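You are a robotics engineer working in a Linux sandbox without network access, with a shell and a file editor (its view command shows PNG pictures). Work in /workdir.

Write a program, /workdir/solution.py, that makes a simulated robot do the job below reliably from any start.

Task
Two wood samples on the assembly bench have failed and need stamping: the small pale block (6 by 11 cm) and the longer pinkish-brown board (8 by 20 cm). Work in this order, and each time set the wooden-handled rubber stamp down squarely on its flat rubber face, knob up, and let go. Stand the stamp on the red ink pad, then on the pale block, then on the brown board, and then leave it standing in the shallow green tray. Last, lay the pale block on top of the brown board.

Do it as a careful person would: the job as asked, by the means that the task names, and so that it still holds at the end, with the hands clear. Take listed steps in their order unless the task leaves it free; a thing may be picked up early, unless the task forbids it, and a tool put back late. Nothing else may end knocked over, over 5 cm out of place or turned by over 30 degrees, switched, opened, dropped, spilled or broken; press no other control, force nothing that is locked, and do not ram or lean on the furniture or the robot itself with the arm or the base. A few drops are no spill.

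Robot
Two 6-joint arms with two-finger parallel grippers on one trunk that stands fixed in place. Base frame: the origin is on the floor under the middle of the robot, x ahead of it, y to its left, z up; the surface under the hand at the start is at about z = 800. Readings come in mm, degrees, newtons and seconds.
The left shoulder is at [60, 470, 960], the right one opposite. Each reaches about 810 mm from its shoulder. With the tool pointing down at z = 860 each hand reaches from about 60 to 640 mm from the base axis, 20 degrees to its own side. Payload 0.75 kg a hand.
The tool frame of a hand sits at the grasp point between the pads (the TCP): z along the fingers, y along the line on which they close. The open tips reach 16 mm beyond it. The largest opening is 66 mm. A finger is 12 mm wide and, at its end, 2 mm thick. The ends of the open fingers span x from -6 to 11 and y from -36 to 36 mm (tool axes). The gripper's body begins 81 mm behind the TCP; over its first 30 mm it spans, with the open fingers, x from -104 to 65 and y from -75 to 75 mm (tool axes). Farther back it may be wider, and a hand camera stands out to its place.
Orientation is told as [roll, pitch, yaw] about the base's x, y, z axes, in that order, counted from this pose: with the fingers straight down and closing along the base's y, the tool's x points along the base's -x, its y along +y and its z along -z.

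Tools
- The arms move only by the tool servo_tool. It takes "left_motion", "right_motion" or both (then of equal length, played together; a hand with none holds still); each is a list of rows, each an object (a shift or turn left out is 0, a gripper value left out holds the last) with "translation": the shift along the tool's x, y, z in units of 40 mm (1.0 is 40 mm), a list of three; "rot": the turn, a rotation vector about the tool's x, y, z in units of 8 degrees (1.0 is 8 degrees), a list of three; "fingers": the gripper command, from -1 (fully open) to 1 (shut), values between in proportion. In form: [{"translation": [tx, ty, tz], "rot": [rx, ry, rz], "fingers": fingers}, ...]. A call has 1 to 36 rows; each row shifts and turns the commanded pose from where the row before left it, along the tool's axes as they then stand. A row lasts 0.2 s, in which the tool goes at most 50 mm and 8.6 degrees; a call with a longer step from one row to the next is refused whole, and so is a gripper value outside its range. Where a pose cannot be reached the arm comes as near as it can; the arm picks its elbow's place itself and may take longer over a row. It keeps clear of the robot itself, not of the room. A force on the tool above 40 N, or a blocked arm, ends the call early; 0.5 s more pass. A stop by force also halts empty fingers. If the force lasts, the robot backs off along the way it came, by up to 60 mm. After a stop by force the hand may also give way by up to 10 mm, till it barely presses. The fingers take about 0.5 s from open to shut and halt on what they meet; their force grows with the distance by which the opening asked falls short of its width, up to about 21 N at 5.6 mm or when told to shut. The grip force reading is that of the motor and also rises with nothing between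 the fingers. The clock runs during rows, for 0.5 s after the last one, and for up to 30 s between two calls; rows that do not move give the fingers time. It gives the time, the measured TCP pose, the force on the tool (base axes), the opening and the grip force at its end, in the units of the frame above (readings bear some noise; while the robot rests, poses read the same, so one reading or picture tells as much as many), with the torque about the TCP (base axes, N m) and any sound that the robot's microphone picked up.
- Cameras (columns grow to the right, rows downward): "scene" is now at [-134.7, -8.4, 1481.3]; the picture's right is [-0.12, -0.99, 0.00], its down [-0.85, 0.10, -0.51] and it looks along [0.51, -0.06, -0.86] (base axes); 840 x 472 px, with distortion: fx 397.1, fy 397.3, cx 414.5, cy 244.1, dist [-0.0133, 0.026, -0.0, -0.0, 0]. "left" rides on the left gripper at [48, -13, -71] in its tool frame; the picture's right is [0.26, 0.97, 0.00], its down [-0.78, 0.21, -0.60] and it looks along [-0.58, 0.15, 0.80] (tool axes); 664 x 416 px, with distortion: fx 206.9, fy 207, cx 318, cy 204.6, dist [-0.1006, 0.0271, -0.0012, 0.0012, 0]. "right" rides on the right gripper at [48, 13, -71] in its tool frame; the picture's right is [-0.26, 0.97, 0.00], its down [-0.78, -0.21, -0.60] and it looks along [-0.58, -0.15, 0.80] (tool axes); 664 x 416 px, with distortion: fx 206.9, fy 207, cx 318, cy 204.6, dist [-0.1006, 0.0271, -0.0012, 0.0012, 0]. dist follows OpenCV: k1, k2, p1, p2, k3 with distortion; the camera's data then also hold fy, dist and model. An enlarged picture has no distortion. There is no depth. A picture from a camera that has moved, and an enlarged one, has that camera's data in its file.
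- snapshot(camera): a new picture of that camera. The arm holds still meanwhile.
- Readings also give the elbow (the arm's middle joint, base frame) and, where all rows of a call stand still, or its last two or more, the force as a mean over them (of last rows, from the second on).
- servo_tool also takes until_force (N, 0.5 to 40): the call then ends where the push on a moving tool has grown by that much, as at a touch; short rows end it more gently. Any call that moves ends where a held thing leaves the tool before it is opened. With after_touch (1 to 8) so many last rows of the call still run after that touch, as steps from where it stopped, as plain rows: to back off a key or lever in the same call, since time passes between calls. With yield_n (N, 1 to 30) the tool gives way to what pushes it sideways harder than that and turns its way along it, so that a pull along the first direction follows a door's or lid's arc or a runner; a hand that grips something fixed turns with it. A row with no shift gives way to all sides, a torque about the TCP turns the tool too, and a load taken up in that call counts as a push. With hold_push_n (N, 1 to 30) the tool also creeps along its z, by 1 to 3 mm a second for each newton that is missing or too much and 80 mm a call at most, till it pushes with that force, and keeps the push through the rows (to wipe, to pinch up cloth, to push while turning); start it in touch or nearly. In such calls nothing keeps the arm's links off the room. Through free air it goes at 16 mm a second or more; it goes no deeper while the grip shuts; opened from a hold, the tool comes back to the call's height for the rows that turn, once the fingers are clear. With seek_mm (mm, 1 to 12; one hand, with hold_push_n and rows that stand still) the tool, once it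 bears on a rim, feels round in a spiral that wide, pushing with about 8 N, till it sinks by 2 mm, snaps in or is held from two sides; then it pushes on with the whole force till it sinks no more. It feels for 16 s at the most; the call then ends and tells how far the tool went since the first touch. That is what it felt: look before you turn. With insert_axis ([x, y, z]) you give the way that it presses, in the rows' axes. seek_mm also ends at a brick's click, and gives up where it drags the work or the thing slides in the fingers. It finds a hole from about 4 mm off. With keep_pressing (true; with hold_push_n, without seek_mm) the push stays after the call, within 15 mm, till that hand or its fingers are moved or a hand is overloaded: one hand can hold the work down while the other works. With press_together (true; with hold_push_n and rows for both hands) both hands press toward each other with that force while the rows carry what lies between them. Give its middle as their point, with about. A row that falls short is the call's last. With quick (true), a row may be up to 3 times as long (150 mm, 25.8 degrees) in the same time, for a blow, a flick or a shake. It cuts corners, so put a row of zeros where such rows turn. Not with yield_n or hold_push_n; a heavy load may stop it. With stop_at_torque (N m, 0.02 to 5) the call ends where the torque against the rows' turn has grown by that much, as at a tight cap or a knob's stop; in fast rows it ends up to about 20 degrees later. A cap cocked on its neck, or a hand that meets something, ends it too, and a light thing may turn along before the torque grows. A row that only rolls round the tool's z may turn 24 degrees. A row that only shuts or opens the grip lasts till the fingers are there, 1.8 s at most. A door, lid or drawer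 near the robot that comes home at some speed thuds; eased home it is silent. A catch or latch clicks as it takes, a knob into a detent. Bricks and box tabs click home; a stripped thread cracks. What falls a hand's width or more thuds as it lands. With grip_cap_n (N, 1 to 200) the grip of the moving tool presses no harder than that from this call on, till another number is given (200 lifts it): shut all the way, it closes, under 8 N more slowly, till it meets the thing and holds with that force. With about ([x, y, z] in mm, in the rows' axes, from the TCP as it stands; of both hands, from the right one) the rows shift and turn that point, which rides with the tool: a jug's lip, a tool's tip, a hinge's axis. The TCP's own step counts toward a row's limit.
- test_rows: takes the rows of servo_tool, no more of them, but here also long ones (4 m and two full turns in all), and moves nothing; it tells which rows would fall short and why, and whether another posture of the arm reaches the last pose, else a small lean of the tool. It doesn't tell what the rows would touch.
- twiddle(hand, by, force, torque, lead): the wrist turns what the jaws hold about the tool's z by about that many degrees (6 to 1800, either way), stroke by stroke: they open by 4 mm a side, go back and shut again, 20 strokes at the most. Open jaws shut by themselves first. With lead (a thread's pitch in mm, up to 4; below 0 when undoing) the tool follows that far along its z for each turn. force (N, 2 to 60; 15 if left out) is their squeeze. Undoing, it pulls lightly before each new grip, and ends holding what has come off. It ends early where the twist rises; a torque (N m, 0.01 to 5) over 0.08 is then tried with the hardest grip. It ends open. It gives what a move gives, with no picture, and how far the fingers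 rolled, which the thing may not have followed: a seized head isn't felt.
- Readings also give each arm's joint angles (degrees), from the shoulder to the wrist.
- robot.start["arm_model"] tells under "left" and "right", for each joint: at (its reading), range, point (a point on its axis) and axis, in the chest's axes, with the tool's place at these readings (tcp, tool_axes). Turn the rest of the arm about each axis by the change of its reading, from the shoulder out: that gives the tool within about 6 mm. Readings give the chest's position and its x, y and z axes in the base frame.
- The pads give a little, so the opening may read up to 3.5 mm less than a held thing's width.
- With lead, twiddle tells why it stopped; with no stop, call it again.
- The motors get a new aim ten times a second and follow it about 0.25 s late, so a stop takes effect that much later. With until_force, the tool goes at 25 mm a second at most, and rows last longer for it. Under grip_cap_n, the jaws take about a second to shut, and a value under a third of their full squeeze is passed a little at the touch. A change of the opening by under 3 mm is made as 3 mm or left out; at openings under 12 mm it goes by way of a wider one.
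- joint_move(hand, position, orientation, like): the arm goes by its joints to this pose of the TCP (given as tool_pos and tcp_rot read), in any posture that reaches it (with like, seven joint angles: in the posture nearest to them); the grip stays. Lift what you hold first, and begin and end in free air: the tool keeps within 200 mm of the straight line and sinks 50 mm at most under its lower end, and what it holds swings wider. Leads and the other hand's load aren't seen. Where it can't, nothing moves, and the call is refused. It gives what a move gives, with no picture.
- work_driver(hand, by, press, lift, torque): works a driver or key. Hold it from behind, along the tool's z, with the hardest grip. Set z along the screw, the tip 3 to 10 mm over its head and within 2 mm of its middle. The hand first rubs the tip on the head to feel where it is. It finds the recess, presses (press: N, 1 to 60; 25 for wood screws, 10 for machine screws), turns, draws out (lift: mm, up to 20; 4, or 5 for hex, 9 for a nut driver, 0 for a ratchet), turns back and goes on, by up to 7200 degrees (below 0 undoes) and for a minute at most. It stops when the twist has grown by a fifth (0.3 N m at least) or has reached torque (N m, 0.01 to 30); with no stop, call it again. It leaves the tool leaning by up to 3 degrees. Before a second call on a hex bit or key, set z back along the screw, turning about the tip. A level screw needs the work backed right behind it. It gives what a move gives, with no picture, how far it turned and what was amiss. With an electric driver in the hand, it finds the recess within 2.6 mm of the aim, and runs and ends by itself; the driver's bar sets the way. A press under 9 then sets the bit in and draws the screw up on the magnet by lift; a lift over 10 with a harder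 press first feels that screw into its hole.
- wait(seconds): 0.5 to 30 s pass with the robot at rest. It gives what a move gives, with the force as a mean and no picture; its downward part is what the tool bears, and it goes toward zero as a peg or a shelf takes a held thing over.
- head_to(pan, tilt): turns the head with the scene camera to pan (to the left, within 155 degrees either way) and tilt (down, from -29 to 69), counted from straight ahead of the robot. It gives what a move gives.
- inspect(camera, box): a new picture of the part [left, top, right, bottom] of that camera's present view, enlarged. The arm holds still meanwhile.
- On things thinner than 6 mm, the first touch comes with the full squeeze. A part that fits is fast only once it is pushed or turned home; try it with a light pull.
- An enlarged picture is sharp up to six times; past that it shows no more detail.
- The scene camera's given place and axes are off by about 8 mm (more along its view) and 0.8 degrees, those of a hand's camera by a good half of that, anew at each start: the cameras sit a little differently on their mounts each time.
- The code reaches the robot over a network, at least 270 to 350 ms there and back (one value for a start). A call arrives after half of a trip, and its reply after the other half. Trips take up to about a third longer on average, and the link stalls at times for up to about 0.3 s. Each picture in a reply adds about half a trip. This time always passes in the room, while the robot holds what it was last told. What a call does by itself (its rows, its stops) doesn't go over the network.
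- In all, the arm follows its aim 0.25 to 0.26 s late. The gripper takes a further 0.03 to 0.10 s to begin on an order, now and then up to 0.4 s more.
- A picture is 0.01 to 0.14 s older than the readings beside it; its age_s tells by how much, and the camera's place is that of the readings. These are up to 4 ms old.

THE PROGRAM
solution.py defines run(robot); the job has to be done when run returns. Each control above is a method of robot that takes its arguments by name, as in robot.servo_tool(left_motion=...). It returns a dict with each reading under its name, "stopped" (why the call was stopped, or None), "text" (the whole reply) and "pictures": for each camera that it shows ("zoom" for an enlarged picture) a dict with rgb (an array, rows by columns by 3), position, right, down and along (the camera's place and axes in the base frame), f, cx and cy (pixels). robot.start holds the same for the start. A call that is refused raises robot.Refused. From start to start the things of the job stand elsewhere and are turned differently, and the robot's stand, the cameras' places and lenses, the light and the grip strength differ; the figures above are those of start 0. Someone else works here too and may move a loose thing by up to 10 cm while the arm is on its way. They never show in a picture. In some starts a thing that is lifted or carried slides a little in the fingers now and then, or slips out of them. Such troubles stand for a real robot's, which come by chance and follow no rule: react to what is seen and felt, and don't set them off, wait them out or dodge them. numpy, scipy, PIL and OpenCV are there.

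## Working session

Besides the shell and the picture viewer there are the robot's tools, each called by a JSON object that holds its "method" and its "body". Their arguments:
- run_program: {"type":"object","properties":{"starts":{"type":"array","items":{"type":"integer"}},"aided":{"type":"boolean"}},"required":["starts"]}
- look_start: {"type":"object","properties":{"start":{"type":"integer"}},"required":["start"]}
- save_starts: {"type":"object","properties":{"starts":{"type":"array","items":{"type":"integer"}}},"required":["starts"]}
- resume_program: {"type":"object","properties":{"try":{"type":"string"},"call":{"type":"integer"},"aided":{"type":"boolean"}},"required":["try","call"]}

Start 0 reads:
clock: 0.0
left_tool_pos: [338.1, 105.8, 988.3]
left_tcp_rot: [0.6, 0.4, 0.0]
left_ft_force: [-0.4, 0.6, 0.2]
left_wrist_torque: [0.0, -0.03, 0.0]
left_gripper_width: 66.0
left_grip_force: 0.1
left_joint angles: [52.6, 20.9, 0.0, 75.1, 0.0, 84.8, 52.6]
left_elbow: [158.8, 341.0, 1219.0]
right_tool_pos: [296.7, -193.7, 1113.3]
right_tcp_rot: [-0.4, 0.3, 0.1]
right_ft_force: [-0.1, 0.0, 0.0]
right_wrist_torque: [-0.04, 0.01, 0.01]
right_gripper_width: 66.0
right_grip_force: 0.0
right_joint angles: [49.4, 2.2, 0.0, 77.1, 0.0, 101.2, 49.3]
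right_elbow: [106.1, -415.9, 1257.0]
chest position: [0.1, 0.1, 960.0]
chest axes: [[1.0, 0.0, 0.0], [0.0, 1.0, 0.0], [0.0, 0.0, 1.0]]
head pan, tilt: [-6.7, 59.3]
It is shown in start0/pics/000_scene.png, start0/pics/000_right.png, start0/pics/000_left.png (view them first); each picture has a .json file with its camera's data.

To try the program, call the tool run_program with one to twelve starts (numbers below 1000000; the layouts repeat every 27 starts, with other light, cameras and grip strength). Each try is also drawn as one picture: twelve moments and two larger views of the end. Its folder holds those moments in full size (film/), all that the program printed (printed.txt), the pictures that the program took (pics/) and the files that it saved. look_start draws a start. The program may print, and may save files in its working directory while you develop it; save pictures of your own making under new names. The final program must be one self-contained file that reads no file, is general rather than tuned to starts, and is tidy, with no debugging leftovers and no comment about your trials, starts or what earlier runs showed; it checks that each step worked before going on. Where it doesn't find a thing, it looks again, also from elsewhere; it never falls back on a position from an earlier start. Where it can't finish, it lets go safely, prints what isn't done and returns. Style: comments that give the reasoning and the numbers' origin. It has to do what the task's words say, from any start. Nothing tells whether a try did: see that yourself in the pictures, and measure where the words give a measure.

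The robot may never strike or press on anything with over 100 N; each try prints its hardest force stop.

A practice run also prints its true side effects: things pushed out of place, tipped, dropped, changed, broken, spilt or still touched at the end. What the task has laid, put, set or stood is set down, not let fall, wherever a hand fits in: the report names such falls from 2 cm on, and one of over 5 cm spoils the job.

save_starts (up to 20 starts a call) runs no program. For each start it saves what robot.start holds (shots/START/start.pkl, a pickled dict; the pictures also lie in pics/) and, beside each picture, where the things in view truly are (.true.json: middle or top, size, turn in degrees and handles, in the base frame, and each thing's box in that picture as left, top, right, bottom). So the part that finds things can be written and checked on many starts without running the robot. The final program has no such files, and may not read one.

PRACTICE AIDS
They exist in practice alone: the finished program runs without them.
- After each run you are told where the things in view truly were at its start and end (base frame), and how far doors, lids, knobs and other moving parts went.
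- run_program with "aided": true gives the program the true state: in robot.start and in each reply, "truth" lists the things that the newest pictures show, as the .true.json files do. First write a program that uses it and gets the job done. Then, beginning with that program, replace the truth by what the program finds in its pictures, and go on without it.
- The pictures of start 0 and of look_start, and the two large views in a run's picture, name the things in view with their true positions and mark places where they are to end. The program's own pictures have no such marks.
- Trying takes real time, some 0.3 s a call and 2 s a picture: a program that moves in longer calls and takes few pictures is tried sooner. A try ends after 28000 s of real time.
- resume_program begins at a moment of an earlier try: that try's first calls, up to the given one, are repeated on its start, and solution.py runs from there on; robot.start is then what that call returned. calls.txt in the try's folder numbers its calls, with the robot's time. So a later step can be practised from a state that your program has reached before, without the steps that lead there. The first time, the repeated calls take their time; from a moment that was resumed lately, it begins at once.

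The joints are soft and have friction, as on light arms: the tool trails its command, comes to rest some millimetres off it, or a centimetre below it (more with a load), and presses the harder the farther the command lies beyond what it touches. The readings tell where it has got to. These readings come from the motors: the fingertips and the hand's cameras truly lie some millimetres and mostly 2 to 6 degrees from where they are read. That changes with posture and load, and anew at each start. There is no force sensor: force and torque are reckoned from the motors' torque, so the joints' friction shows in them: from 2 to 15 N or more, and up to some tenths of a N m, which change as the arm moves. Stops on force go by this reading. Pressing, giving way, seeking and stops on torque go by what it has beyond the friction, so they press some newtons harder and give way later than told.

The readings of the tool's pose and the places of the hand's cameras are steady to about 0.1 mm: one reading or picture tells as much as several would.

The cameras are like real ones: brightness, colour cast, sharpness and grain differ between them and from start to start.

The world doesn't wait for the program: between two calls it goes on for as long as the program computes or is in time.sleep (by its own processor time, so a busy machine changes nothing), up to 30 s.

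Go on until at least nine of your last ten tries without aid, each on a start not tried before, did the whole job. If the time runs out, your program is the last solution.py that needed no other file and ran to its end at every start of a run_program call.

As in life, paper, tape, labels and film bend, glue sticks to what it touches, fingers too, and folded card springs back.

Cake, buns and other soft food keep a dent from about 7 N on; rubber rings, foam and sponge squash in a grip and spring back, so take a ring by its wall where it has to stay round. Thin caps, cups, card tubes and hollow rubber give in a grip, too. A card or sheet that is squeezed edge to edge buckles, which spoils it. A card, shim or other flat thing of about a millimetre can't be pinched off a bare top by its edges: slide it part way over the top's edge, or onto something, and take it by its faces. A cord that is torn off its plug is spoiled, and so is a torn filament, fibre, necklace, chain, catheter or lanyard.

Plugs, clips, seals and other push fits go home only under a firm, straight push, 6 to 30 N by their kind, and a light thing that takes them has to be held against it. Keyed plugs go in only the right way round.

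```bash
cd /workdir; ls -laR . | head -50; cat start0/pics/*.json; nproc; free -g; python3 -c "import cv2, scipy, numpy, sys; print(cv2.__version__, scipy.__version__, numpy.__version__, sys.version)"
```

```text
.:
total 16
drwxr-xr-x  4 agent agent 4096 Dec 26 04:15 .
drwxr-xr-x 22 root  root  4096 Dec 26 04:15 ..
drwxr-xr-x  2 agent agent 4096 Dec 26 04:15 pics
drwxr-xr-x  3 agent agent 4096 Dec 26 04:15 start0

./pics:
total 8
drwxr-xr-x 2 agent agent 4096 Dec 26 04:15 .
drwxr-xr-x 4 agent agent 4096 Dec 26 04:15 ..

./start0:
total 12
drwxr-xr-x 3 agent agent 4096 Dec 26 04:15 .
drwxr-xr-x 4 agent agent 4096 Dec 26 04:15 ..
drwxr-xr-x 2 agent agent 4096 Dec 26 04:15 pics

./start0/pics:
total 1292
drwxr-xr-x 2 agent agent   4096 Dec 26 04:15 .
drwxr-xr-x 3 agent agent   4096 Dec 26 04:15 ..
-rw-r--r-- 1 agent agent    273 Jan  1  1970 000_left.json
-rw-r--r-- 1 agent agent 379277 Jan  1  1970 000_left.png
-rw-r--r-- 1 agent agent    276 Jan  1  1970 000_right.json
-rw-r--r-- 1 agent agent 383403 Jan  1  1970 000_right.png
-rw-r--r-- 1 agent agent    270 Jan  1  1970 000_scene.json
-rw-r--r-- 1 agent agent 535867 Jan  1  1970 000_scene.png
{"position": [290.8, 92.5, 1058.9], "right": [-0.2553, 0.9668, 0.0125], "down": [0.7802, 0.1983, 0.5932], "along": [0.5711, 0.1612, -0.8049], "f": 206.9, "cx": 318.0, "cy": 204.6, "fy": 207.0, "dist": [-0.1006, 0.0271, -0.0012, 0.0012, 0], "model": "radial", "age_s": 0.11}{"position": [250.3, -180.3, 1184.8], "right": [0.255, 0.9669, -0.0082], "down": [0.779, -0.2004, 0.5941], "along": [0.5728, -0.1579, -0.8044], "f": 206.9, "cx": 318.0, "cy": 204.6, "fy": 207.0, "dist": [-0.1006, 0.0271, -0.0012, 0.0012, 0], "model": "radial", "age_s": 0.128}{"position": [-134.7, -8.4, 1481.3], "right": [-0.1164, -0.9932, 0.0], "down": [-0.8541,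 0.1001, -0.5104], "along": [0.5069, -0.0594, -0.8599], "f": 397.1, "cx": 414.5, "cy": 244.1, "fy": 397.3, "dist": [-0.0133, 0.026, -0.0, -0.0, 0], "model": "radial", "age_s": 0.112}2
               total        used        free      shared  buff/cache   available
Mem:               3           0           3           0           0           3
Swap:              0           0           0
4.12.0 1.16.1 2.3.5 3.13.15 (main, Aug  5 2026, 12:25:43) [GCC 15.3.0]
```

View /workdir/start0/pics/000_scene.png

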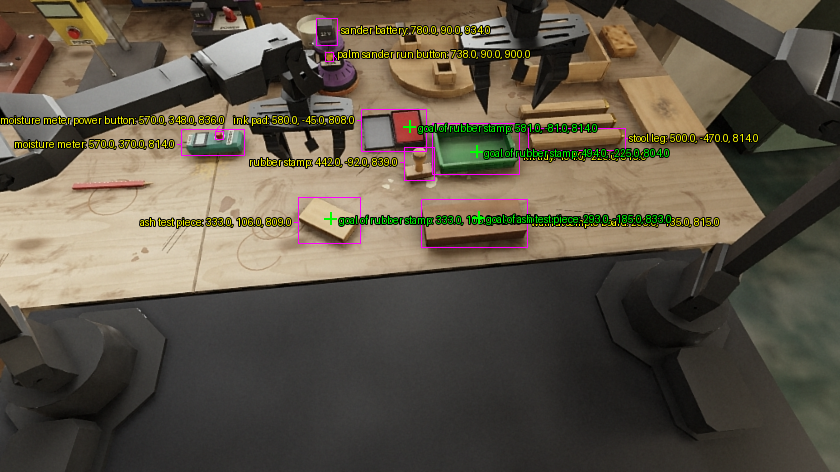

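View /workdir/start0/pics/000_right.png

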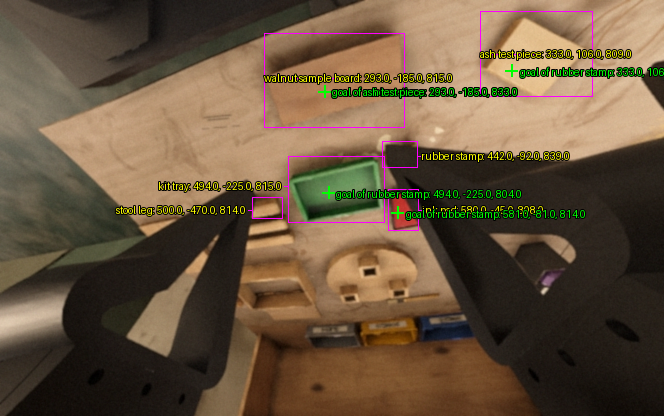

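View /workdir/start0/pics/000_left.png

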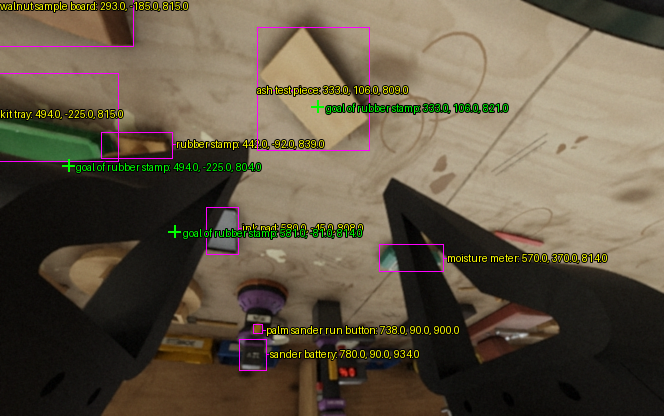

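{"method": "save_starts", "body": {"starts": [0,1,2,3,4,5,6,7,8,9,10,11,12,13,14,15,16,17,18,19]}}

```text
shots/0: start.pkl, pics/000_scene.true.json, pics/000_right.true.json, pics/000_left.true.json
shots/1: start.pkl, pics/000_scene.true.json, pics/000_right.true.json, pics/000_left.true.json
shots/2: start.pkl, pics/000_scene.true.json, pics/000_right.true.json, pics/000_left.true.json
shots/3: start.pkl, pics/000_scene.true.json, pics/000_right.true.json, pics/000_left.true.json
shots/4: start.pkl, pics/000_scene.true.json, pics/000_right.true.json, pics/000_left.true.json
shots/5: start.pkl, pics/000_scene.true.json, pics/000_right.true.json, pics/000_left.true.json
shots/6: start.pkl, pics/000_scene.true.json, pics/000_right.true.json, pics/000_left.true.json
shots/7: start.pkl, pics/000_scene.true.json, pics/000_right.true.json, pics/000_left.true.json
shots/8: start.pkl, pics/000_scene.true.json, pics/000_right.true.json, pics/000_left.true.json
shots/9: start.pkl, pics/000_scene.true.json, pics/000_right.true.json, pics/000_left.true.json
shots/10: start.pkl, pics/000_scene.true.json, pics/000_right.true.json, pics/000_left.true.json
shots/11: start.pkl, pics/000_scene.true.json, pics/000_right.true.json, pics/000_left.true.json
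shots/12: start.pkl, pics/000_scene.true.json, pics/000_right.true.json, pics/000_left.true.json
shots/13: start.pkl, pics/000_scene.true.json, pics/000_right.true.json, pics/000_left.true.json
shots/14: start.pkl, pics/000_scene.true.json, pics/000_right.true.json, pics/000_left.true.json
shots/15: start.pkl, pics/000_scene.true.json, pics/000_right.true.json, pics/000_left.true.json
shots/16: start.pkl, pics/000_scene.true.json, pics/000_right.true.json, pics/000_left.true.json
shots/17: start.pkl, pics/000_scene.true.json, pics/000_right.true.json, pics/000_left.true.json
shots/18: start.pkl, pics/000_scene.true.json, pics/000_right.true.json, pics/000_left.true.json
shots/19: start.pkl, pics/000_scene.true.json, pics/000_right.true.json, pics/000_left.true.json
```

{"method": "save_starts", "body": {"starts": [20,21,22,23,24,25,26,27,28,29,30,31,32,33,34,35,36,37,38,39]}}

```text
shots/20: start.pkl, pics/000_scene.true.json, pics/000_right.true.json, pics/000_left.true.json
shots/21: start.pkl, pics/000_scene.true.json, pics/000_right.true.json, pics/000_left.true.json
shots/22: start.pkl, pics/000_scene.true.json, pics/000_right.true.json, pics/000_left.true.json
shots/23: start.pkl, pics/000_scene.true.json, pics/000_right.true.json, pics/000_left.true.json
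shots/24: start.pkl, pics/000_scene.true.json, pics/000_right.true.json, pics/000_left.true.json
shots/25: start.pkl, pics/000_scene.true.json, pics/000_right.true.json, pics/000_left.true.json
shots/26: start.pkl, pics/000_scene.true.json, pics/000_right.true.json, pics/000_left.true.json
shots/27: start.pkl, pics/000_scene.true.json, pics/000_right.true.json, pics/000_left.true.json
shots/28: start.pkl, pics/000_scene.true.json, pics/000_right.true.json, pics/000_left.true.json
shots/29: start.pkl, pics/000_scene.true.json, pics/000_right.true.json, pics/000_left.true.json
shots/30: start.pkl, pics/000_scene.true.json, pics/000_right.true.json, pics/000_left.true.json
shots/31: start.pkl, pics/000_scene.true.json, pics/000_right.true.json, pics/000_left.true.json
shots/32: start.pkl, pics/000_scene.true.json, pics/000_right.true.json, pics/000_left.true.json
shots/33: start.pkl, pics/000_scene.true.json, pics/000_right.true.json, pics/000_left.true.json
shots/34: start.pkl, pics/000_scene.true.json, pics/000_right.true.json, pics/000_left.true.json
shots/35: start.pkl, pics/000_scene.true.json, pics/000_right.true.json, pics/000_left.true.json
shots/36: start.pkl, pics/000_scene.true.json, pics/000_right.true.json, pics/000_left.true.json
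shots/37: start.pkl, pics/000_scene.true.json, pics/000_right.true.json, pics/000_left.true.json
shots/38: start.pkl, pics/000_scene.true.json, pics/000_right.true.json, pics/000_left.true.json
shots/39: start.pkl, pics/000_scene.true.json, pics/000_right.true.json, pics/000_left.true.json
```

```bash
cd /workdir; ls -R shots/0; cat shots/0/pics/000_scene.true.json; echo; python3 -c "
import pickle,pprint
d=pickle.load(open('shots/0/start.pkl','rb'))
for k,v in d.items():
    if k=='pictures':
        for c,p in v.items(): print(c,{a:(b.shape if a=='rgb' else b) for a,b in p.items()})
    else: print(k); pprint.pprint(v,width=200)
"
```

```text
shots/0:
pics
start.pkl

shots/0/pics:
000_left.json
000_left.png
000_left.true.json
000_right.json
000_right.png
000_right.true.json
000_scene.json
000_scene.png
000_scene.true.json
{"time_s": 0.0, "things": [{"name": "rubber stamp", "centre": [442.0, -92.0, 839.0], "size": [62.0, 32.0, 78.0], "yaw": 95.0, "tilt": 0, "foot_top_z": [800.0, 878.0], "handles": [[442.0, -92.0, 861.0]], "box": [404, 147, 434, 180]}, {"name": "ink pad", "top": [581.0, -81.0, 814.0], "size": [96.0, 58.0], "yaw": 2.0}, {"name": "ash test piece", "centre": [333.0, 106.0, 809.0], "size": [110.0, 60.0, 18.0], "yaw": -125.0, "tilt": 0, "foot_top_z": [800.0, 818.0], "box": [298, 197, 360, 243]}, {"name": "walnut sample board", "centre": [293.0, -185.0, 815.0], "size": [200.0, 80.0, 30.0], "yaw": -90.0, "tilt": 0, "foot_top_z": [800.0, 830.0], "box": [421, 199, 527, 247]}, {"name": "kit tray", "top": [494.0, -225.0, 804.0], "size": [154.0, 94.0], "yaw": 91.0}, {"name": "ink pad", "centre": [580.0, -45.0, 808.0], "size": [110.0, 144.0, 16.0], "yaw": 2.0, "tilt": 0, "foot_top_z": [800.0, 816.0], "box": [361, 109, 426, 151]}, {"name": "kit tray", "centre": [494.0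, -225.0, 815.0], "size": [170.0, 110.0, 30.0], "yaw": 91.0, "tilt": 0, "foot_top_z": [800.0, 830.0], "box": [432, 123, 519, 174]}, {"name": "moisture meter power button", "centre": [570.0, 348.0, 836.0], "handles": [[570.0, 348.0, 842.0]], "moves": "slides", "axis": [0.0, 0.0, -1.0], "now": -0.0, "shut_open": [0.0, 5.0], "box": [215, 131, 223, 139]}, {"name": "moisture meter", "centre": [570.0, 370.0, 814.0], "size": [50.0, 134.0, 28.0], "yaw": 0.0, "tilt": 0, "foot_top_z": [800.0, 828.0], "box": [181, 129, 244, 155]}, {"name": "palm sander run button", "centre": [738.0, 90.0, 900.0], "handles": [[732.0, 90.0, 900.0]], "moves": "slides", "axis": [1.0, 0.0, 0.0], "now": -0.0, "shut_open": [0.0, 5.0], "box": [325, 52, 333, 61]}, {"name": "sander battery", "centre": [780.0, 90.0, 934.0], "size": [42.0, 36.0, 46.0], "yaw": -90.0, "tilt": 0, "foot_top_z": [911.0, 957.0], "box": [316, 18, 337, 45]}, {"name": "stool leg", "centre": [500.0, -470.0, 814.0], "size": [220.0, 29.0, 29.0], "yaw": -90.0, "tilt": 0, "foot_top_z": [800.0, 829.0], "box": [528, 128, 625, 150]}]}
stopped
None
text
('clock: 0.0\n'
 'left_tool_pos: [338.1, 105.8, 988.3]\n'
 'left_tcp_rot: [0.6, 0.4, 0.0]\n'
 'left_ft_force: [-0.4, 0.6, 0.2]\n'
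 'left_wrist_torque: [0.0, -0.03, 0.0]\n'
 'left_gripper_width: 66.0\n'
 'left_grip_force: 0.1\n'
 'left_joint angles: [52.6, 20.9, 0.0, 75.1, 0.0, 84.8, 52.6]\n'
 'left_elbow: [158.8, 341.0, 1219.0]\n'
 'right_tool_pos: [296.7, -193.7, 1113.3]\n'
 'right_tcp_rot: [-0.4, 0.3, 0.1]\n'
 'right_ft_force: [-0.1, 0.0, 0.0]\n'
 'right_wrist_torque: [-0.04, 0.01, 0.01]\n'
 'right_gripper_width: 66.0\n'
 'right_grip_force: 0.0\n'
 'right_joint angles: [49.4, 2.2, 0.0, 77.1, 0.0, 101.2, 49.3]\n'
 'right_elbow: [106.1, -415.9, 1257.0]\n'
 'chest position: [0.1, 0.1, 960.0]\n'
 'chest axes: [[1.0, 0.0, 0.0], [0.0, 1.0, 0.0], [0.0, 0.0, 1.0]]\n'
 'head pan, tilt: [-6.7, 59.3]')
clock
0.0
left_tool_pos
[338.1, 105.8, 988.3]
left_tcp_rot
[0.6, 0.4, 0.0]
left_ft_force
[-0.4, 0.6, 0.2]
left_wrist_torque
[0.0, -0.03, 0.0]
left_gripper_width
66.0
left_grip_force
0.1
left_joint angles
[52.6, 20.9, 0.0, 75.1, 0.0, 84.8, 52.6]
left_elbow
[158.8, 341.0, 1219.0]
right_tool_pos
[296.7, -193.7, 1113.3]
right_tcp_rot
[-0.4, 0.3, 0.1]
right_ft_force
[-0.1, 0.0, 0.0]
right_wrist_torque
[-0.04, 0.01, 0.01]
right_gripper_width
66.0
right_grip_force
0.0
right_joint angles
[49.4, 2.2, 0.0, 77.1, 0.0, 101.2, 49.3]
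right_elbow
[106.1, -415.9, 1257.0]
chest position
[0.1, 0.1, 960.0]
chest axes
[[1.0, 0.0, 0.0], [0.0, 1.0, 0.0], [0.0, 0.0, 1.0]]
head pan, tilt
[-6.7, 59.3]
scene {'position': array([-134.7,   -8.4, 1481.3]), 'right': array([-0.1164, -0.9932,  0.    ]), 'down': array([-0.8541,  0.1001, -0.5104]), 'along': array([ 0.5069, -0.0594, -0.8599]), 'f': 397.1, 'cx': 414.5, 'cy': 244.1, 'fy': 397.3, 'dist': array([-0.0133,  0.026 , -0.    , -0.    ,  0.    ]), 'model': 'radial', 'age_s': 0.112, 'rgb': (472, 840, 3)}
right {'position': array([ 250.3, -180.3, 1184.8]), 'right': array([ 0.255 ,  0.9669, -0.0082]), 'down': array([ 0.779 , -0.2004,  0.5941]), 'along': array([ 0.5728, -0.1579, -0.8044]), 'f': 206.9, 'cx': 318.0, 'cy': 204.6, 'fy': 207.0, 'dist': array([-0.1006,  0.0271, -0.0012,  0.0012,  0.    ]), 'model': 'radial', 'age_s': 0.128, 'rgb': (416, 664, 3)}
left {'position': array([ 290.8,   92.5, 1058.9]), 'right': array([-0.2553,  0.9668,  0.0125]), 'down': array([0.7802, 0.1983, 0.5932]), 'along': array([ 0.5711,  0.1612, -0.8049]), 'f': 206.9, 'cx': 318.0, 'cy': 204.6, 'fy': 207.0, 'dist': array([-0.1006,  0.0271, -0.0012,  0.0012,  0.    ]), 'model': 'radial', 'age_s': 0.11, 'rgb': (416, 664, 3)}
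arm_model
{'left': {'at': [52.64, 20.88, 0.0, 75.07, 0.02, 84.82, 52.57],
          'axis': [[0.0, 0.0, -1.0], [0.7948, 0.6069, 0.0], [0.0, 0.0, 0.0], [0.7948, 0.6069, 0.0], [-0.6036, 0.7905, 0.1037], [0.7948, 0.6069, -0.0003], [0.0083, -0.0105, 0.9999]],
          'point': [[60.0, 470.0, -48.0], [60.0, 470.0, 0.0], [60.0, 470.0, 0.0], [158.7, 340.8, 259.1], [279.4, 182.7, 238.3], [339.7, 103.6, 228.0], [338.9, 104.7, 123.2]],
          'range': [[-175.0, 175.0], [-104.0, 70.0], [0.0, 0.0], [2.0, 178.0], [-175.0, 175.0], [-105.0, 126.0], [-175.0, 175.0]],
          'slides': [False, False, False, False, False, False, False],
          'tcp': [338.2, 105.7, 28.2],
          'tool_axes': [[-1.0, 0.0003, 0.0076], [0.0004, 0.9999, 0.0104], [-0.0075, 0.0104, -0.9999]]},
 'right': {'at': [49.42, 2.21, 0.0, 77.12, 0.0, 101.22, 49.32],
           'axis': [[0.0, 0.0, 1.0], [-0.7595, 0.6505, 0.0], [0.0, 0.0, 0.0], [-0.7595, 0.6505, 0.0], [0.6393, 0.7464, 0.185], [-0.7595, 0.6505, 0.0], [-0.0063, -0.0074, -1.0]],
           'point': [[60.0, -470.0, -48.1], [60.0, -470.0, 0.0], [60.0, -470.0, 0.0], [106.2, -416.0, 297.5], [234.1, -266.7, 334.5], [298.0, -192.1, 353.0], [297.4, -192.9, 248.2]],
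           'range': [[-175.0, 175.0], [-104.0, 70.0], [0.0, 0.0], [2.0, 178.0], [-175.0, 175.0], [-105.0, 126.0], [-175.0, 175.0]],
           'slides': [False, False, False, False, False, False, False],
           'tcp': [296.8, -193.6, 153.2],
           'tool_axes': [[-1.0, -0.001, 0.0056], [-0.001, 1.0, -0.0074], [-0.0055, -0.0074, -1.0]]}}
```

```bash
cd /workdir; cat > tab.py <<'E'
import json,pickle,numpy as np
for s in range(40):
    d=pickle.load(open(f'shots/{s}/start.pkl','rb'))
    T={}
    for c in ['scene','left','right']:
        for t in json.load(open(f'shots/{s}/pics/000_{c}.true.json'))['things']:
            T[(t['name'],'top' in t)]=t
    def g(n,top=False):
        t=T.get((n,top))
        if t is None: return 'none'
        p=t.get('centre',t.get('top'))
        return '(%4d,%4d,%3d|%4d)'%(p[0],p[1],p[2],t['yaw'])
    print(s,'st',g('rubber stamp'),'pad',g('ink pad',1==1),g('ink pad'),'ash',g('ash test piece'),'wal',g('walnut sample board'),'tray',g('kit tray',True),d['head pan, tilt'])
names=set()
for s in range(40):
    for t in json.load(open(f'shots/{s}/pics/000_scene.true.json'))['things']: names.add((t['name'],tuple(t.get('size',[]))))
for n in sorted(names): print(n)
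E
python3 tab.py
python3 -c "
from PIL import Image
for k in range(3):
    im=Image.new('RGB',(840*2,472*3))
    for i in range(6):
        im.paste(Image.open(f'shots/{k*6+i}/pics/000_scene.png'),((i%2)*840,(i//2)*472))
    im.save(f'/tmp/m{k}.png')
"
```

```text
0 st ( 442, -92,839|  95) pad ( 581, -81,814|   2) ( 580, -45,808|   2) ash ( 333, 106,809|-125) wal ( 293,-185,815| -90) tray ( 494,-225,804|  91) [-6.7, 59.3]
1 st ( 461, 138,839|-173) pad ( 636, 219,814|-155) ( 651, 186,808|-155) ash ( 495, 259,809| 110) wal ( 400,  47,815|   0) tray ( 430,-106,804|-146) [5.2, 47.9]
2 st ( 481, 106,839|-149) pad ( 534, -22,814| -86) ( 570, -20,808| -86) ash ( 293, 123,809| 121) wal ( 372, -38,815|-151) tray ( 373,-198,804| 177) [-3.5, 48.8]
3 st ( 425, 178,839|-166) pad ( 654, 200,814|  83) ( 618, 205,808|  83) ash ( 284, 222,809|  80) wal ( 379,  47,815|-177) tray ( 499,-126,804|  -7) [-16.5, 61.1]
4 st ( 383, -21,839| 154) pad ( 543, -45,814|-110) ( 577, -57,808|-110) ash ( 266,  75,809| -72) wal ( 258,-192,815| -97) tray ( 405,-258,804| -85) [-22.1, 56.6]
5 st ( 417,  53,839|  28) pad ( 585,  63,814| -54) ( 614,  85,808| -54) ash ( 289, 181,809| -15) wal ( 298, -48,815| -72) tray ( 488,-185,804|  19) [8.5, 49.5]
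6 st ( 365, 141,839| -15) pad ( 565, 196,814|-143) ( 587, 167,808|-143) ash ( 318, 276,809|  71) wal ( 350,  47,815|   0) tray ( 404,-121,804|-140) [11.4, 50.0]
7 st ( 426, 241,839| 146) pad ( 543, 251,814|-175) ( 546, 215,808|-175) ash ( 260, 383,809|-150) wal ( 288, 130,815| -88) tray ( 601,  56,804|-169) [15.9, 43.3]
8 st ( 438, 131,839| 124) pad ( 603,  50,814|  26) ( 587,  83,808|  26) ash ( 426, 353,809| -43) wal ( 269, -15,815| 105) tray ( 546,-126,804|-166) [16.3, 60.1]
9 st ( 367, 203,839| 151) pad ( 617, 220,814|  85) ( 581, 223,808|  85) ash ( 273, 336,809|-103) wal ( 350, 108,815|   0) tray ( 568,   8,804|  18) [4.7, 47.4]
10 st ( 434, 131,839|-122) pad ( 615, 103,814| 139) ( 591,  75,808| 139) ash ( 381, 307,809|  -3) wal ( 330,  58,815| -90) tray ( 616,-116,804| 173) [15.1, 53.2]
11 st ( 414, 313,839| 111) pad ( 561, 238,814|  17) ( 551, 273,808|  17) ash ( 296, 390,809|-177) wal ( 314, 152,815| -21) tray ( 544, -28,804|-119) [20.0, 59.1]
12 st ( 380, -14,839| -44) pad ( 609,  43,814|  24) ( 594,  76,808|  24) ash ( 308, 207,809|  53) wal ( 351,-147,815| 165) tray ( 471,-282,804|-179) [8.2, 42.8]
13 st ( 314, 136,839| 167) pad ( 636, 159,814|  82) ( 600, 164,808|  82) ash ( 285, 279,809|  -5) wal ( 278, -31,815|-105) tray ( 605, -67,804|  89) [-5.7, 53.3]
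14 st ( 395,  34,839| 117) pad ( 537,  52,814|-132) ( 564,  28,808|-132) ash ( 384, 149,809|-126) wal ( 350,-104,815|   0) tray ( 462,-273,804|-116) [-9.1, 61.5]
15 st ( 445, 113,839| 132) pad ( 603, 118,814| 161) ( 591,  84,808| 161) ash ( 440, 268,809| -45) wal ( 280, -29,815| -70) tray ( 471,-186,804| 135) [18.4, 50.9]
16 st ( 496, 292,839| -97) pad ( 589, 261,814|-109) ( 623, 249,808|-109) ash ( 376, 345,809|  41) wal ( 305, 183,815|-167) tray ( 453, -45,804|-100) [28.3, 45.0]
17 st ( 419, 210,839|-160) pad ( 619, 130,814|  24) ( 604, 163,808|  24) ash ( 386, 393,809|-121) wal ( 347,  89,815| 178) tray ( 419, -65,804|-146) [7.4, 51.7]
18 st ( 389, 196,839| -31) pad ( 572, 261,814| -87) ( 608, 263,808| -87) ash ( 330, 314,809|  97) wal ( 244,  93,815| -85) tray ( 532,  20,804|  51) [10.2, 48.0]
19 st ( 459, -13,839| -14) pad ( 580, -42,814|  -2) ( 581,  -6,808|  -2) ash ( 448,  88,809| 151) wal ( 400, -92,815|   0) tray ( 548,-230,804| 177) [-23.9, 56.0]
20 st ( 483,-110,839|  24) pad ( 585,-148,814| -69) ( 619,-135,808| -69) ash ( 352,  96,809|-113) wal ( 417,-199,815|   2) tray ( 527,-320,804|  -7) [-8.8, 52.5]
21 st ( 480, 281,839| -87) pad ( 640, 243,814|-176) ( 642, 207,808|-176) ash ( 346, 331,809| 142) wal ( 350, 102,815|   0) tray ( 399, -65,804| 125) [26.6, 52.9]
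22 st ( 412, 251,839|  28) pad ( 636, 217,814|  61) ( 604, 234,808|  61) ash ( 429, 370,809|  33) wal ( 302, 159,815| 101) tray ( 426, -62,804|  97) [0.2, 52.9]
23 st ( 430, 232,839|   3) pad ( 646,  66,814|   7) ( 641, 102,808|   7) ash ( 311, 393,809| -14) wal ( 288, 137,815| -75) tray ( 430,-100,804|-145) [25.8, 50.8]
24 st ( 463, -29,839| 156) pad ( 588, -19,814| 170) ( 582, -55,808| 170) ash ( 380,  54,809| -15) wal ( 340,-182,815|  88) tray ( 502,-214,804|-176) [-10.1, 46.2]
25 st ( 373,  93,839|  36) pad ( 613,  80,814| 110) ( 579,  68,808| 110) ash ( 427, 278,809|  56) wal ( 350,   1,815|   0) tray ( 402,-143,804|-159) [15.2, 52.3]
26 st ( 462, 147,839|-170) pad ( 595, 129,814|-178) ( 596,  93,808|-178) ash ( 340,  99,809|  -2) wal ( 396, -15,815|   0) tray ( 513,-170,804|  -4) [10.6, 56.5]
27 st ( 442, -92,839|  95) pad ( 581, -81,814|   2) ( 580, -45,808|   2) ash ( 333, 106,809|-125) wal ( 293,-185,815| -90) tray ( 494,-225,804|  91) [-10.1, 49.0]
28 st ( 461, 138,839|-173) pad ( 636, 219,814|-155) ( 651, 186,808|-155) ash ( 495, 259,809| 110) wal ( 400,  47,815|   0) tray ( 430,-106,804|-146) [-0.5, 55.9]
29 st ( 481, 106,839|-149) pad ( 534, -22,814| -86) ( 570, -20,808| -86) ash ( 293, 123,809| 121) wal ( 372, -38,815|-151) tray ( 373,-198,804| 177) [-2.9, 44.9]
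30 st ( 425, 178,839|-166) pad ( 654, 200,814|  83) ( 618, 205,808|  83) ash ( 284, 222,809|  80) wal ( 379,  47,815|-177) tray ( 499,-126,804|  -7) [13.5, 45.1]
31 st ( 383, -21,839| 154) pad ( 543, -45,814|-110) ( 577, -57,808|-110) ash ( 266,  75,809| -72) wal ( 258,-192,815| -97) tray ( 405,-258,804| -85) [11.3, 48.9]
32 st ( 417,  53,839|  28) pad ( 585,  63,814| -54) ( 614,  85,808| -54) ash ( 289, 181,809| -15) wal ( 298, -48,815| -72) tray ( 488,-185,804|  19) [-5.3, 44.9]
33 st ( 365, 141,839| -15) pad ( 565, 196,814|-143) ( 587, 167,808|-143) ash ( 318, 276,809|  71) wal ( 350,  47,815|   0) tray ( 404,-121,804|-140) [13.0, 58.8]
34 st ( 426, 241,839| 146) pad ( 543, 251,814|-175) ( 546, 215,808|-175) ash ( 260, 383,809|-150) wal ( 288, 130,815| -88) tray ( 601,  56,804|-169) [25.2, 41.4]
35 st ( 438, 131,839| 124) pad ( 603,  50,814|  26) ( 587,  83,808|  26) ash ( 426, 353,809| -43) wal ( 269, -15,815| 105) tray ( 546,-126,804|-166) [14.9, 50.3]
36 st ( 367, 203,839| 151) pad ( 617, 220,814|  85) ( 581, 223,808|  85) ash ( 273, 336,809|-103) wal ( 350, 108,815|   0) tray ( 568,   8,804|  18) [-0.8, 58.2]
37 st ( 434, 131,839|-122) pad ( 615, 103,814| 139) ( 591,  75,808| 139) ash ( 381, 307,809|  -3) wal ( 330,  58,815| -90) tray ( 616,-116,804| 173) [10.5, 52.2]
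38 st ( 414, 313,839| 111) pad ( 561, 238,814|  17) ( 551, 273,808|  17) ash ( 296, 390,809|-177) wal ( 314, 152,815| -21) tray ( 544, -28,804|-119) [2.8, 51.5]
39 st ( 380, -14,839| -44) pad ( 609,  43,814|  24) ( 594,  76,808|  24) ash ( 308, 207,809|  53) wal ( 351,-147,815| 165) tray ( 471,-282,804|-179) [-6.9, 48.9]
('abrasives drawer', ())
('ash test piece', (110.0, 60.0, 18.0))
('beech dowel', (50.0, 9.0, 9.0))
('bits drawer', ())
('carpenter pencil', (145.0, 14.0, 7.0))
('clamps drawer', ())
('cordless driver', (50.0, 50.0, 180.0))
('cordless driver direction slider', ())
('cordless driver trigger', ())
('drawer box', (236.0, 176.0, 58.0))
('driver battery', (42.0, 36.0, 46.0))
('ink pad', (96.0, 58.0))
('ink pad', (110.0, 144.0, 16.0))
('kit tray', (154.0, 94.0))
('kit tray', (170.0, 110.0, 30.0))
('moisture meter', (50.0, 134.0, 28.0))
('moisture meter power button', ())
('palm sander', (110.0, 166.0, 95.0))
('palm sander pad', ())
('palm sander run button', ())
('pencilled panel', (220.0, 140.0, 16.0))
('rubber stamp', (62.0, 32.0, 78.0))
('sander battery', (42.0, 36.0, 46.0))
('stool leg', (220.0, 29.0, 29.0))
('thickness gauge lifting lever', ())
('thickness gauge power button', ())
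('walnut sample board', (200.0, 80.0, 30.0))
```

View /tmp/m0.png

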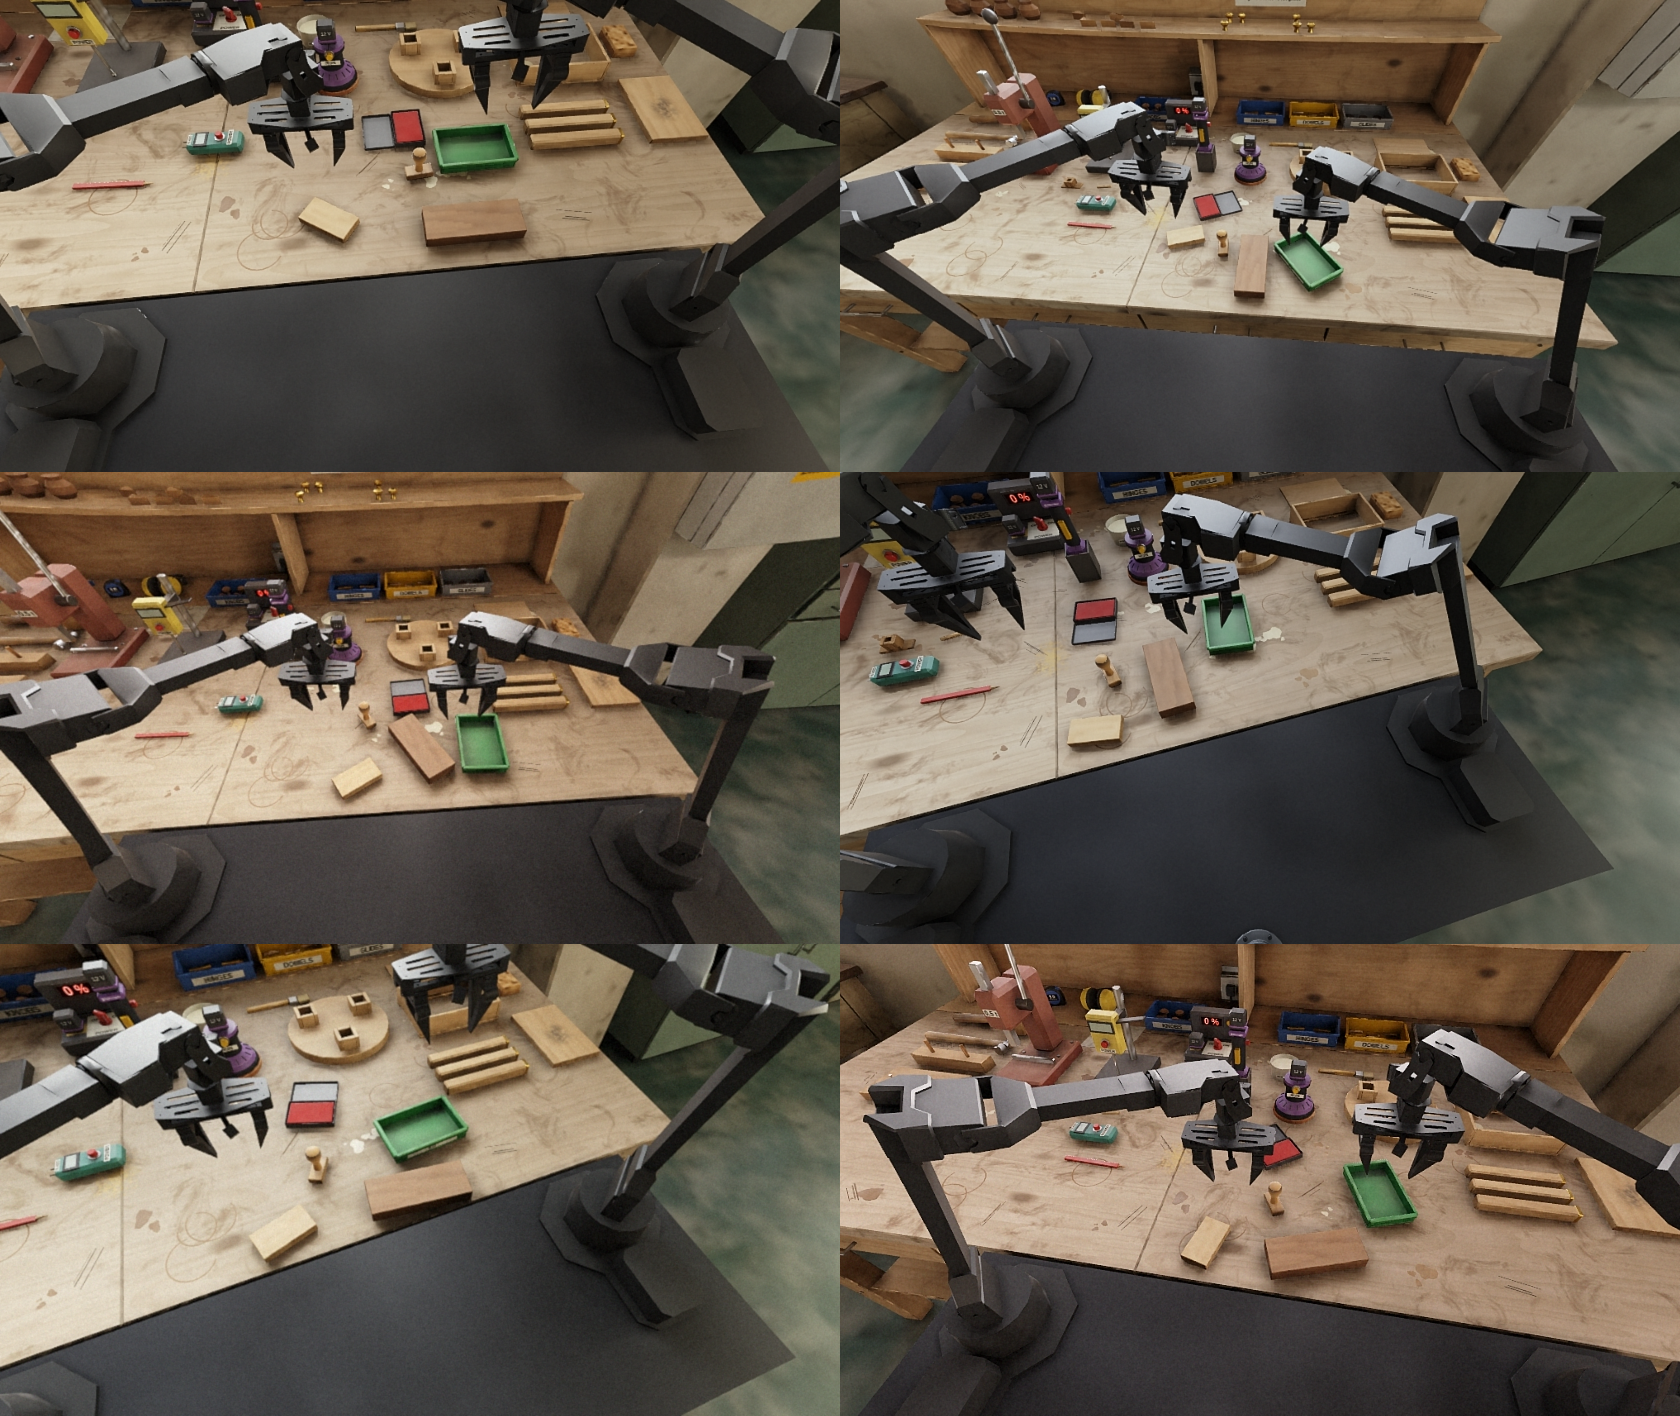

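```bash
cd /workdir; cat > tab2.py <<'E'
import json,pickle,numpy as np
for s in range(40):
    d=pickle.load(open(f'shots/{s}/start.pkl','rb'))
    T={}
    for c in ['scene','left','right']:
        for t in json.load(open(f'shots/{s}/pics/000_{c}.true.json'))['things']:
            T[(t['name'],'top' in t)]=t
    def g(n,top=False):
        t=T.get((n,top))
        p=t.get('centre',t.get('top'))
        return '%3d/%3d'%(np.hypot(p[0]-60,p[1]-470),np.hypot(p[0]-60,p[1]+470))
    p=d['pictures']
    if s<27: print(s,'st',g('rubber stamp'),'pad',g('ink pad',1==1),'ash',g('ash test piece'),'wal',g('walnut sample board'),'tray',g('kit tray',True),d['chest position'],np.round(d['left_tool_pos']),np.round(d['right_tool_pos']),p['scene']['position'],p['scene']['f'],p['left']['f'])
for s in [0,1,2,3]:
    d=pickle.load(open(f'shots/{s}/start.pkl','rb'))
    for c,p in d['pictures'].items(): print(c,p['rgb'].shape,p['f'],p['cx'],p['cy'],p['dist'])
E
python3 tab2.py
cat > solution.py <<'E'
import numpy as np, pickle, time
from scipy.spatial.transform import Rotation as Rot
DOWN=np.diag([-1.,1,-1])
def pose(r,h):
    return np.array(r[h+'_tool_pos']), Rot.from_euler('xyz',r[h+'_tcp_rot'],degrees=True).as_matrix()@DOWN
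def lean(az,ln):
    return Rot.from_euler('yz',[-ln,az],degrees=True).as_matrix()@DOWN
def rows(p0,R0,p1,R1,step=30,astep=6,f=None):
    rv=Rot.from_matrix(R0.T@R1).as_rotvec(degrees=True)
    n=int(max(1,np.ceil(np.linalg.norm(p1-p0)/step),np.ceil(np.linalg.norm(rv)/astep)))
    out=[];R=R0
    for i in range(n):
        row={'translation':list(R.T@(p1-p0)/n/40),'rot':list(rv/n/8)}
        if f is not None: row['fingers']=f
        out.append(row); R=R@Rot.from_rotvec(rv/n,degrees=True).as_matrix()
    return out
def run(robot):
    log=[]
    cmd={h:pose(robot.start,h) for h in ('left','right')}
    def show(tag,r,h):
        p,R=pose(r,h)
        print(tag,'t',r['clock'],'pos',p,'err',np.round(p-cmd[h][0],1),np.round(Rot.from_matrix(R@cmd[h][1].T).as_rotvec(degrees=True),1),'F',r[h+'_ft_force'],'w',r[h+'_gripper_width'],r['stopped'],list(r.get('pictures',{})))
        log.append((tag,r))
    def go(h,p,R,tag,f=None,**kw):
        p=np.array(p,float)
        r=robot.servo_tool(**{h+'_motion':rows(*cmd[h],p,R,f=f)},**kw)
        cmd[h]=(p,R); show(tag,r,h); return r
    for i in range(3):
        r=go('left',*cmd['left'],'zero')
    print(r['text'])
    go('left',[250,420,1080],lean(0,0),'parkL')
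    go('right',[250,-420,1080],lean(0,0),'parkR')
    for i in range(2): go('right',*cmd['right'],'zero')
    r=robot.head_to(pan=0,tilt=50); show('head',r,'right'); print(r['text'])
    r=robot.snapshot(camera='scene'); show('scene',r,'right'); print(r['text'])
    T={t['name']:t for t in r['truth']} if isinstance(r['truth'],list) else None
    print(r['truth'])
    pic=r['pictures']['scene']
    def proj(P):
        d=np.array(P)-pic['position']; z=d@pic['along']
        return pic['cx']+pic['f']*(d@pic['right'])/z,pic['cy']+pic['f']*(d@pic['down'])/z
    u,v=proj([442,-92,839])
    for w,hh in ((70,40),(140,80),(210,118),(50,50)):
        r=robot.inspect(camera='scene',box=[int(u-w),int(v-hh),int(u+w),int(v+hh)]); show('zoom',r,'right')
        z=r['pictures']['zoom']; print({k:(x.shape if k=='rgb' else x) for k,x in z.items()})
    K=np.array([442,-92,861.])
    for az,ln,back in ((45,0,120),(45,0,60),(45,40,120),(45,40,60),(45,40,30)):
        R=lean(az,ln)
        go('right',K-back*R[:,2],R,f'near{az}_{ln}_{back}')
        r=robot.snapshot(camera='right'); show('snap',r,'right')
    r=robot.inspect(camera='right',box=[230,90,410,270]); show('zoom',r,'right')
    z=r['pictures']['zoom']; print({k:(x.shape if k=='rgb' else x) for k,x in z.items()})
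    r=robot.snapshot(camera='scene'); show('scene',r,'right')
    pickle.dump(log,open('log.pkl','wb'))
E
```

```text
0 st 679/537 pad 758/650 ash 455/637 wal 695/368 tray 819/498 [0.1, 0.1, 960.0] [338. 106. 988.] [ 297. -194. 1113.] [-134.7   -8.4 1481.3] 397.1 206.9
1 st 520/728 pad 628/898 ash 483/848 wal 542/618 tray 684/519 [-0.0, -0.1, 959.9] [ 344.  238. 1058.] [345. -79. 988.] [-121.5    7.9 1497.2] 310.2 206.9
2 st 556/713 pad 683/652 ash 417/637 wal 596/532 tray 737/414 [-0.1, -0.1, 960.0] [380. 174. 988.] [ 332. -123.  989.] [-122.1   -5.2 1495.9] 323.6 206.9
3 st 467/743 pad 652/895 ash 334/727 wal 529/607 tray 740/557 [0.0, -0.1, 960.0] [ 370.  272. 1058.] [350. -52. 987.] [-139.5  -19.9 1479.1] 339.2 206.9
4 st 587/553 pad 706/643 ash 445/582 wal 690/341 tray 805/404 [0.0, -0.0, 960.0] [342.  90. 988.] [ 325. -264. 1118.] [-136.5  -28.7 1484.8] 401.4 206.9
5 st 548/633 pad 664/748 ash 368/690 wal 570/484 tray 782/514 [-0.1, -0.1, 960.1] [328. 132. 989.] [ 328. -133. 1055.] [-123.6   12.5 1494.9] 377.7 206.9
6 st 448/682 pad 574/835 ash 322/789 wal 512/592 tray 683/490 [-0.2, 0.2, 960.0] [ 372.  372. 1020.] [352. -37. 987.] [-124.9   16.5 1494.1] 327.2 206.9
7 st 431/799 pad 530/867 ash 218/876 wal 409/641 tray 681/754 [-0.0, -0.1, 959.8] [ 329.  361. 1066.] [ 396. -469. 1036.] [-120.1   24.7 1504.4] 303.1 206.9
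8 st 507/709 pad 686/751 ash 384/900 wal 528/500 tray 769/595 [0.1, -0.0, 959.9] [ 418.  371. 1021.] [ 287.  -38. 1019.] [-138.1   20.2 1480.3] 378.3 206.9
9 st 406/739 pad 610/886 ash 251/833 wal 463/646 tray 686/697 [-0.1, 0.0, 960.1] [ 317.  343. 1086.] [289.  11. 986.] [-120.9    7.  1497.9] 341.1 206.9
10 st 504/707 pad 665/797 ash 360/840 wal 492/593 tray 807/659 [-0.1, -0.1, 960.1] [ 421.  394. 1044.] [ 286.  -50. 1051.] [-129.5   20.9 1489.5] 356.4 206.9
11 st 387/859 pad 552/867 ash 249/891 wal 406/671 tray 694/655 [0.0, 0.0, 960.0] [ 293.  420. 1117.] [289.  13. 987.] [-138.4   25.  1481.6] 296.9 206.9
12 st 580/557 pad 695/751 ash 361/720 wal 682/434 tray 856/451 [-0.1, -0.0, 960.0] [ 270.  106. 1067.] [ 363. -209. 1060.] [-117.2   12.9 1505. ] 304.1 206.9
13 st 419/657 pad 654/852 ash 295/782 wal 546/490 tray 765/677 [-0.1, 0.0, 959.8] [ 295.  197. 1103.] [ 290.  -13. 1047.] [-127.3   -8.  1489.4] 348.5 206.9
14 st 549/605 pad 634/707 ash 456/698 wal 643/466 tray 844/447 [-0.1, 0.0, 959.9] [ 323.  145. 1055.] [ 306. -179. 1096.] [-138.   -11.1 1478.6] 328.4 206.9
15 st 525/698 pad 647/800 ash 430/830 wal 545/492 tray 774/499 [-0.1, 0.1, 960.1] [ 361.  280. 1018.] [342. -90. 988.] [-128.4   26.2 1492.8] 400.1 206.9
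16 st 470/877 pad 568/902 ash 339/874 wal 377/697 tray 647/578 [-0.0, 0.0, 960.1] [ 390.  413. 1084.] [ 290.    9. 1044.] [-128.8   42.1 1501.7] 296.5 206.9
17 st 443/768 pad 654/820 ash 334/922 wal 477/628 tray 644/541 [0.1, -0.0, 960.1] [ 344.  357. 1075.] [ 289.   11. 1008.] [-125.7   10.5 1491.7] 312.3 206.9
18 st 428/742 pad 553/892 ash 311/829 wal 419/592 tray 652/680 [-0.1, 0.0, 959.9] [ 338.  470. 1033.] [ 290.   10. 1042.] [-122.6   15.2 1497. ] 380.0 206.9
19 st 626/606 pad 729/673 ash 544/679 wal 656/508 tray 853/543 [0.0, 0.0, 960.1] [344.  85. 988.] [ 390. -262. 1048.] [-136.7  -31.2 1485.6] 312.6 206.9
20 st 717/555 pad 810/615 ash 474/636 wal 758/448 tray 917/490 [-0.0, 0.0, 960.1] [351.  43. 987.] [ 340. -244. 1037.] [-127.   -12.4 1490.4] 308.0 206.9
21 st 460/860 pad 622/919 ash 317/850 wal 468/641 tray 633/528 [0.1, -0.1, 959.8] [ 388.  413. 1046.] [289.   8. 986.] [-135.    36.2 1490. ] 380.7 206.9
22 st 414/802 pad 629/896 ash 382/917 wal 394/673 tray 645/548 [0.0, -0.0, 959.9] [ 331.  462. 1025.] [ 290.   11. 1012.] [-1.2640e+02  2.0000e-01  1.4899e+03] 395.2 206.9
23 st 439/793 pad 711/794 ash 262/898 wal 403/648 tray 679/523 [0.1, 0.1, 960.0] [ 345.  429. 1066.] [ 290.  -16. 1062.] [-132.4   36.1 1492.9] 303.5 206.9
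24 st 641/597 pad 719/694 ash 524/613 wal 709/401 tray 814/510 [0.2, 0.0, 960.2] [ 276.   92. 1065.] [ 370. -290. 1100.] [-120.7  -15.3 1499.8] 377.2 206.9
25 st 489/644 pad 676/779 ash 414/833 wal 551/553 tray 701/473 [-0.1, -0.0, 960.1] [ 300.  188. 1119.] [346. -72. 988.] [-128.6   21.3 1490.8] 357.4 206.9
26 st 515/736 pad 634/803 ash 464/634 wal 590/565 tray 784/543 [-0.0, 0.1, 960.0] [ 312.  169. 1103.] [ 335. -114. 1010.] [-131.9   14.  1485.1] 311.0 206.9
scene (472, 840, 3) 397.1 414.5 244.1 [-0.0133  0.026  -0.     -0.      0.    ]
right (416, 664, 3) 206.9 318.0 204.6 [-0.1006  0.0271 -0.0012  0.0012  0.    ]
left (416, 664, 3) 206.9 318.0 204.6 [-0.1006  0.0271 -0.0012  0.0012  0.    ]
scene (472, 840, 3) 310.2 414.5 244.1 [-0.0133  0.026  -0.     -0.      0.    ]
right (416, 664, 3) 206.9 318.0 204.6 [-0.1006  0.0271 -0.0012  0.0012  0.    ]
left (416, 664, 3) 206.9 318.0 204.6 [-0.1006  0.0271 -0.0012  0.0012  0.    ]
scene (472, 840, 3) 323.6 414.5 244.1 [-0.0133  0.026  -0.     -0.      0.    ]
right (416, 664, 3) 206.9 318.0 204.6 [-0.1006  0.0271 -0.0012  0.0012  0.    ]
left (416, 664, 3) 206.9 318.0 204.6 [-0.1006  0.0271 -0.0012  0.0012  0.    ]
scene (472, 840, 3) 339.2 414.5 244.1 [-0.0133  0.026  -0.     -0.      0.    ]
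right (416, 664, 3) 206.9 318.0 204.6 [-0.1006  0.0271 -0.0012  0.0012  0.    ]
left (416, 664, 3) 206.9 318.0 204.6 [-0.1006  0.0271 -0.0012  0.0012  0.    ]
```

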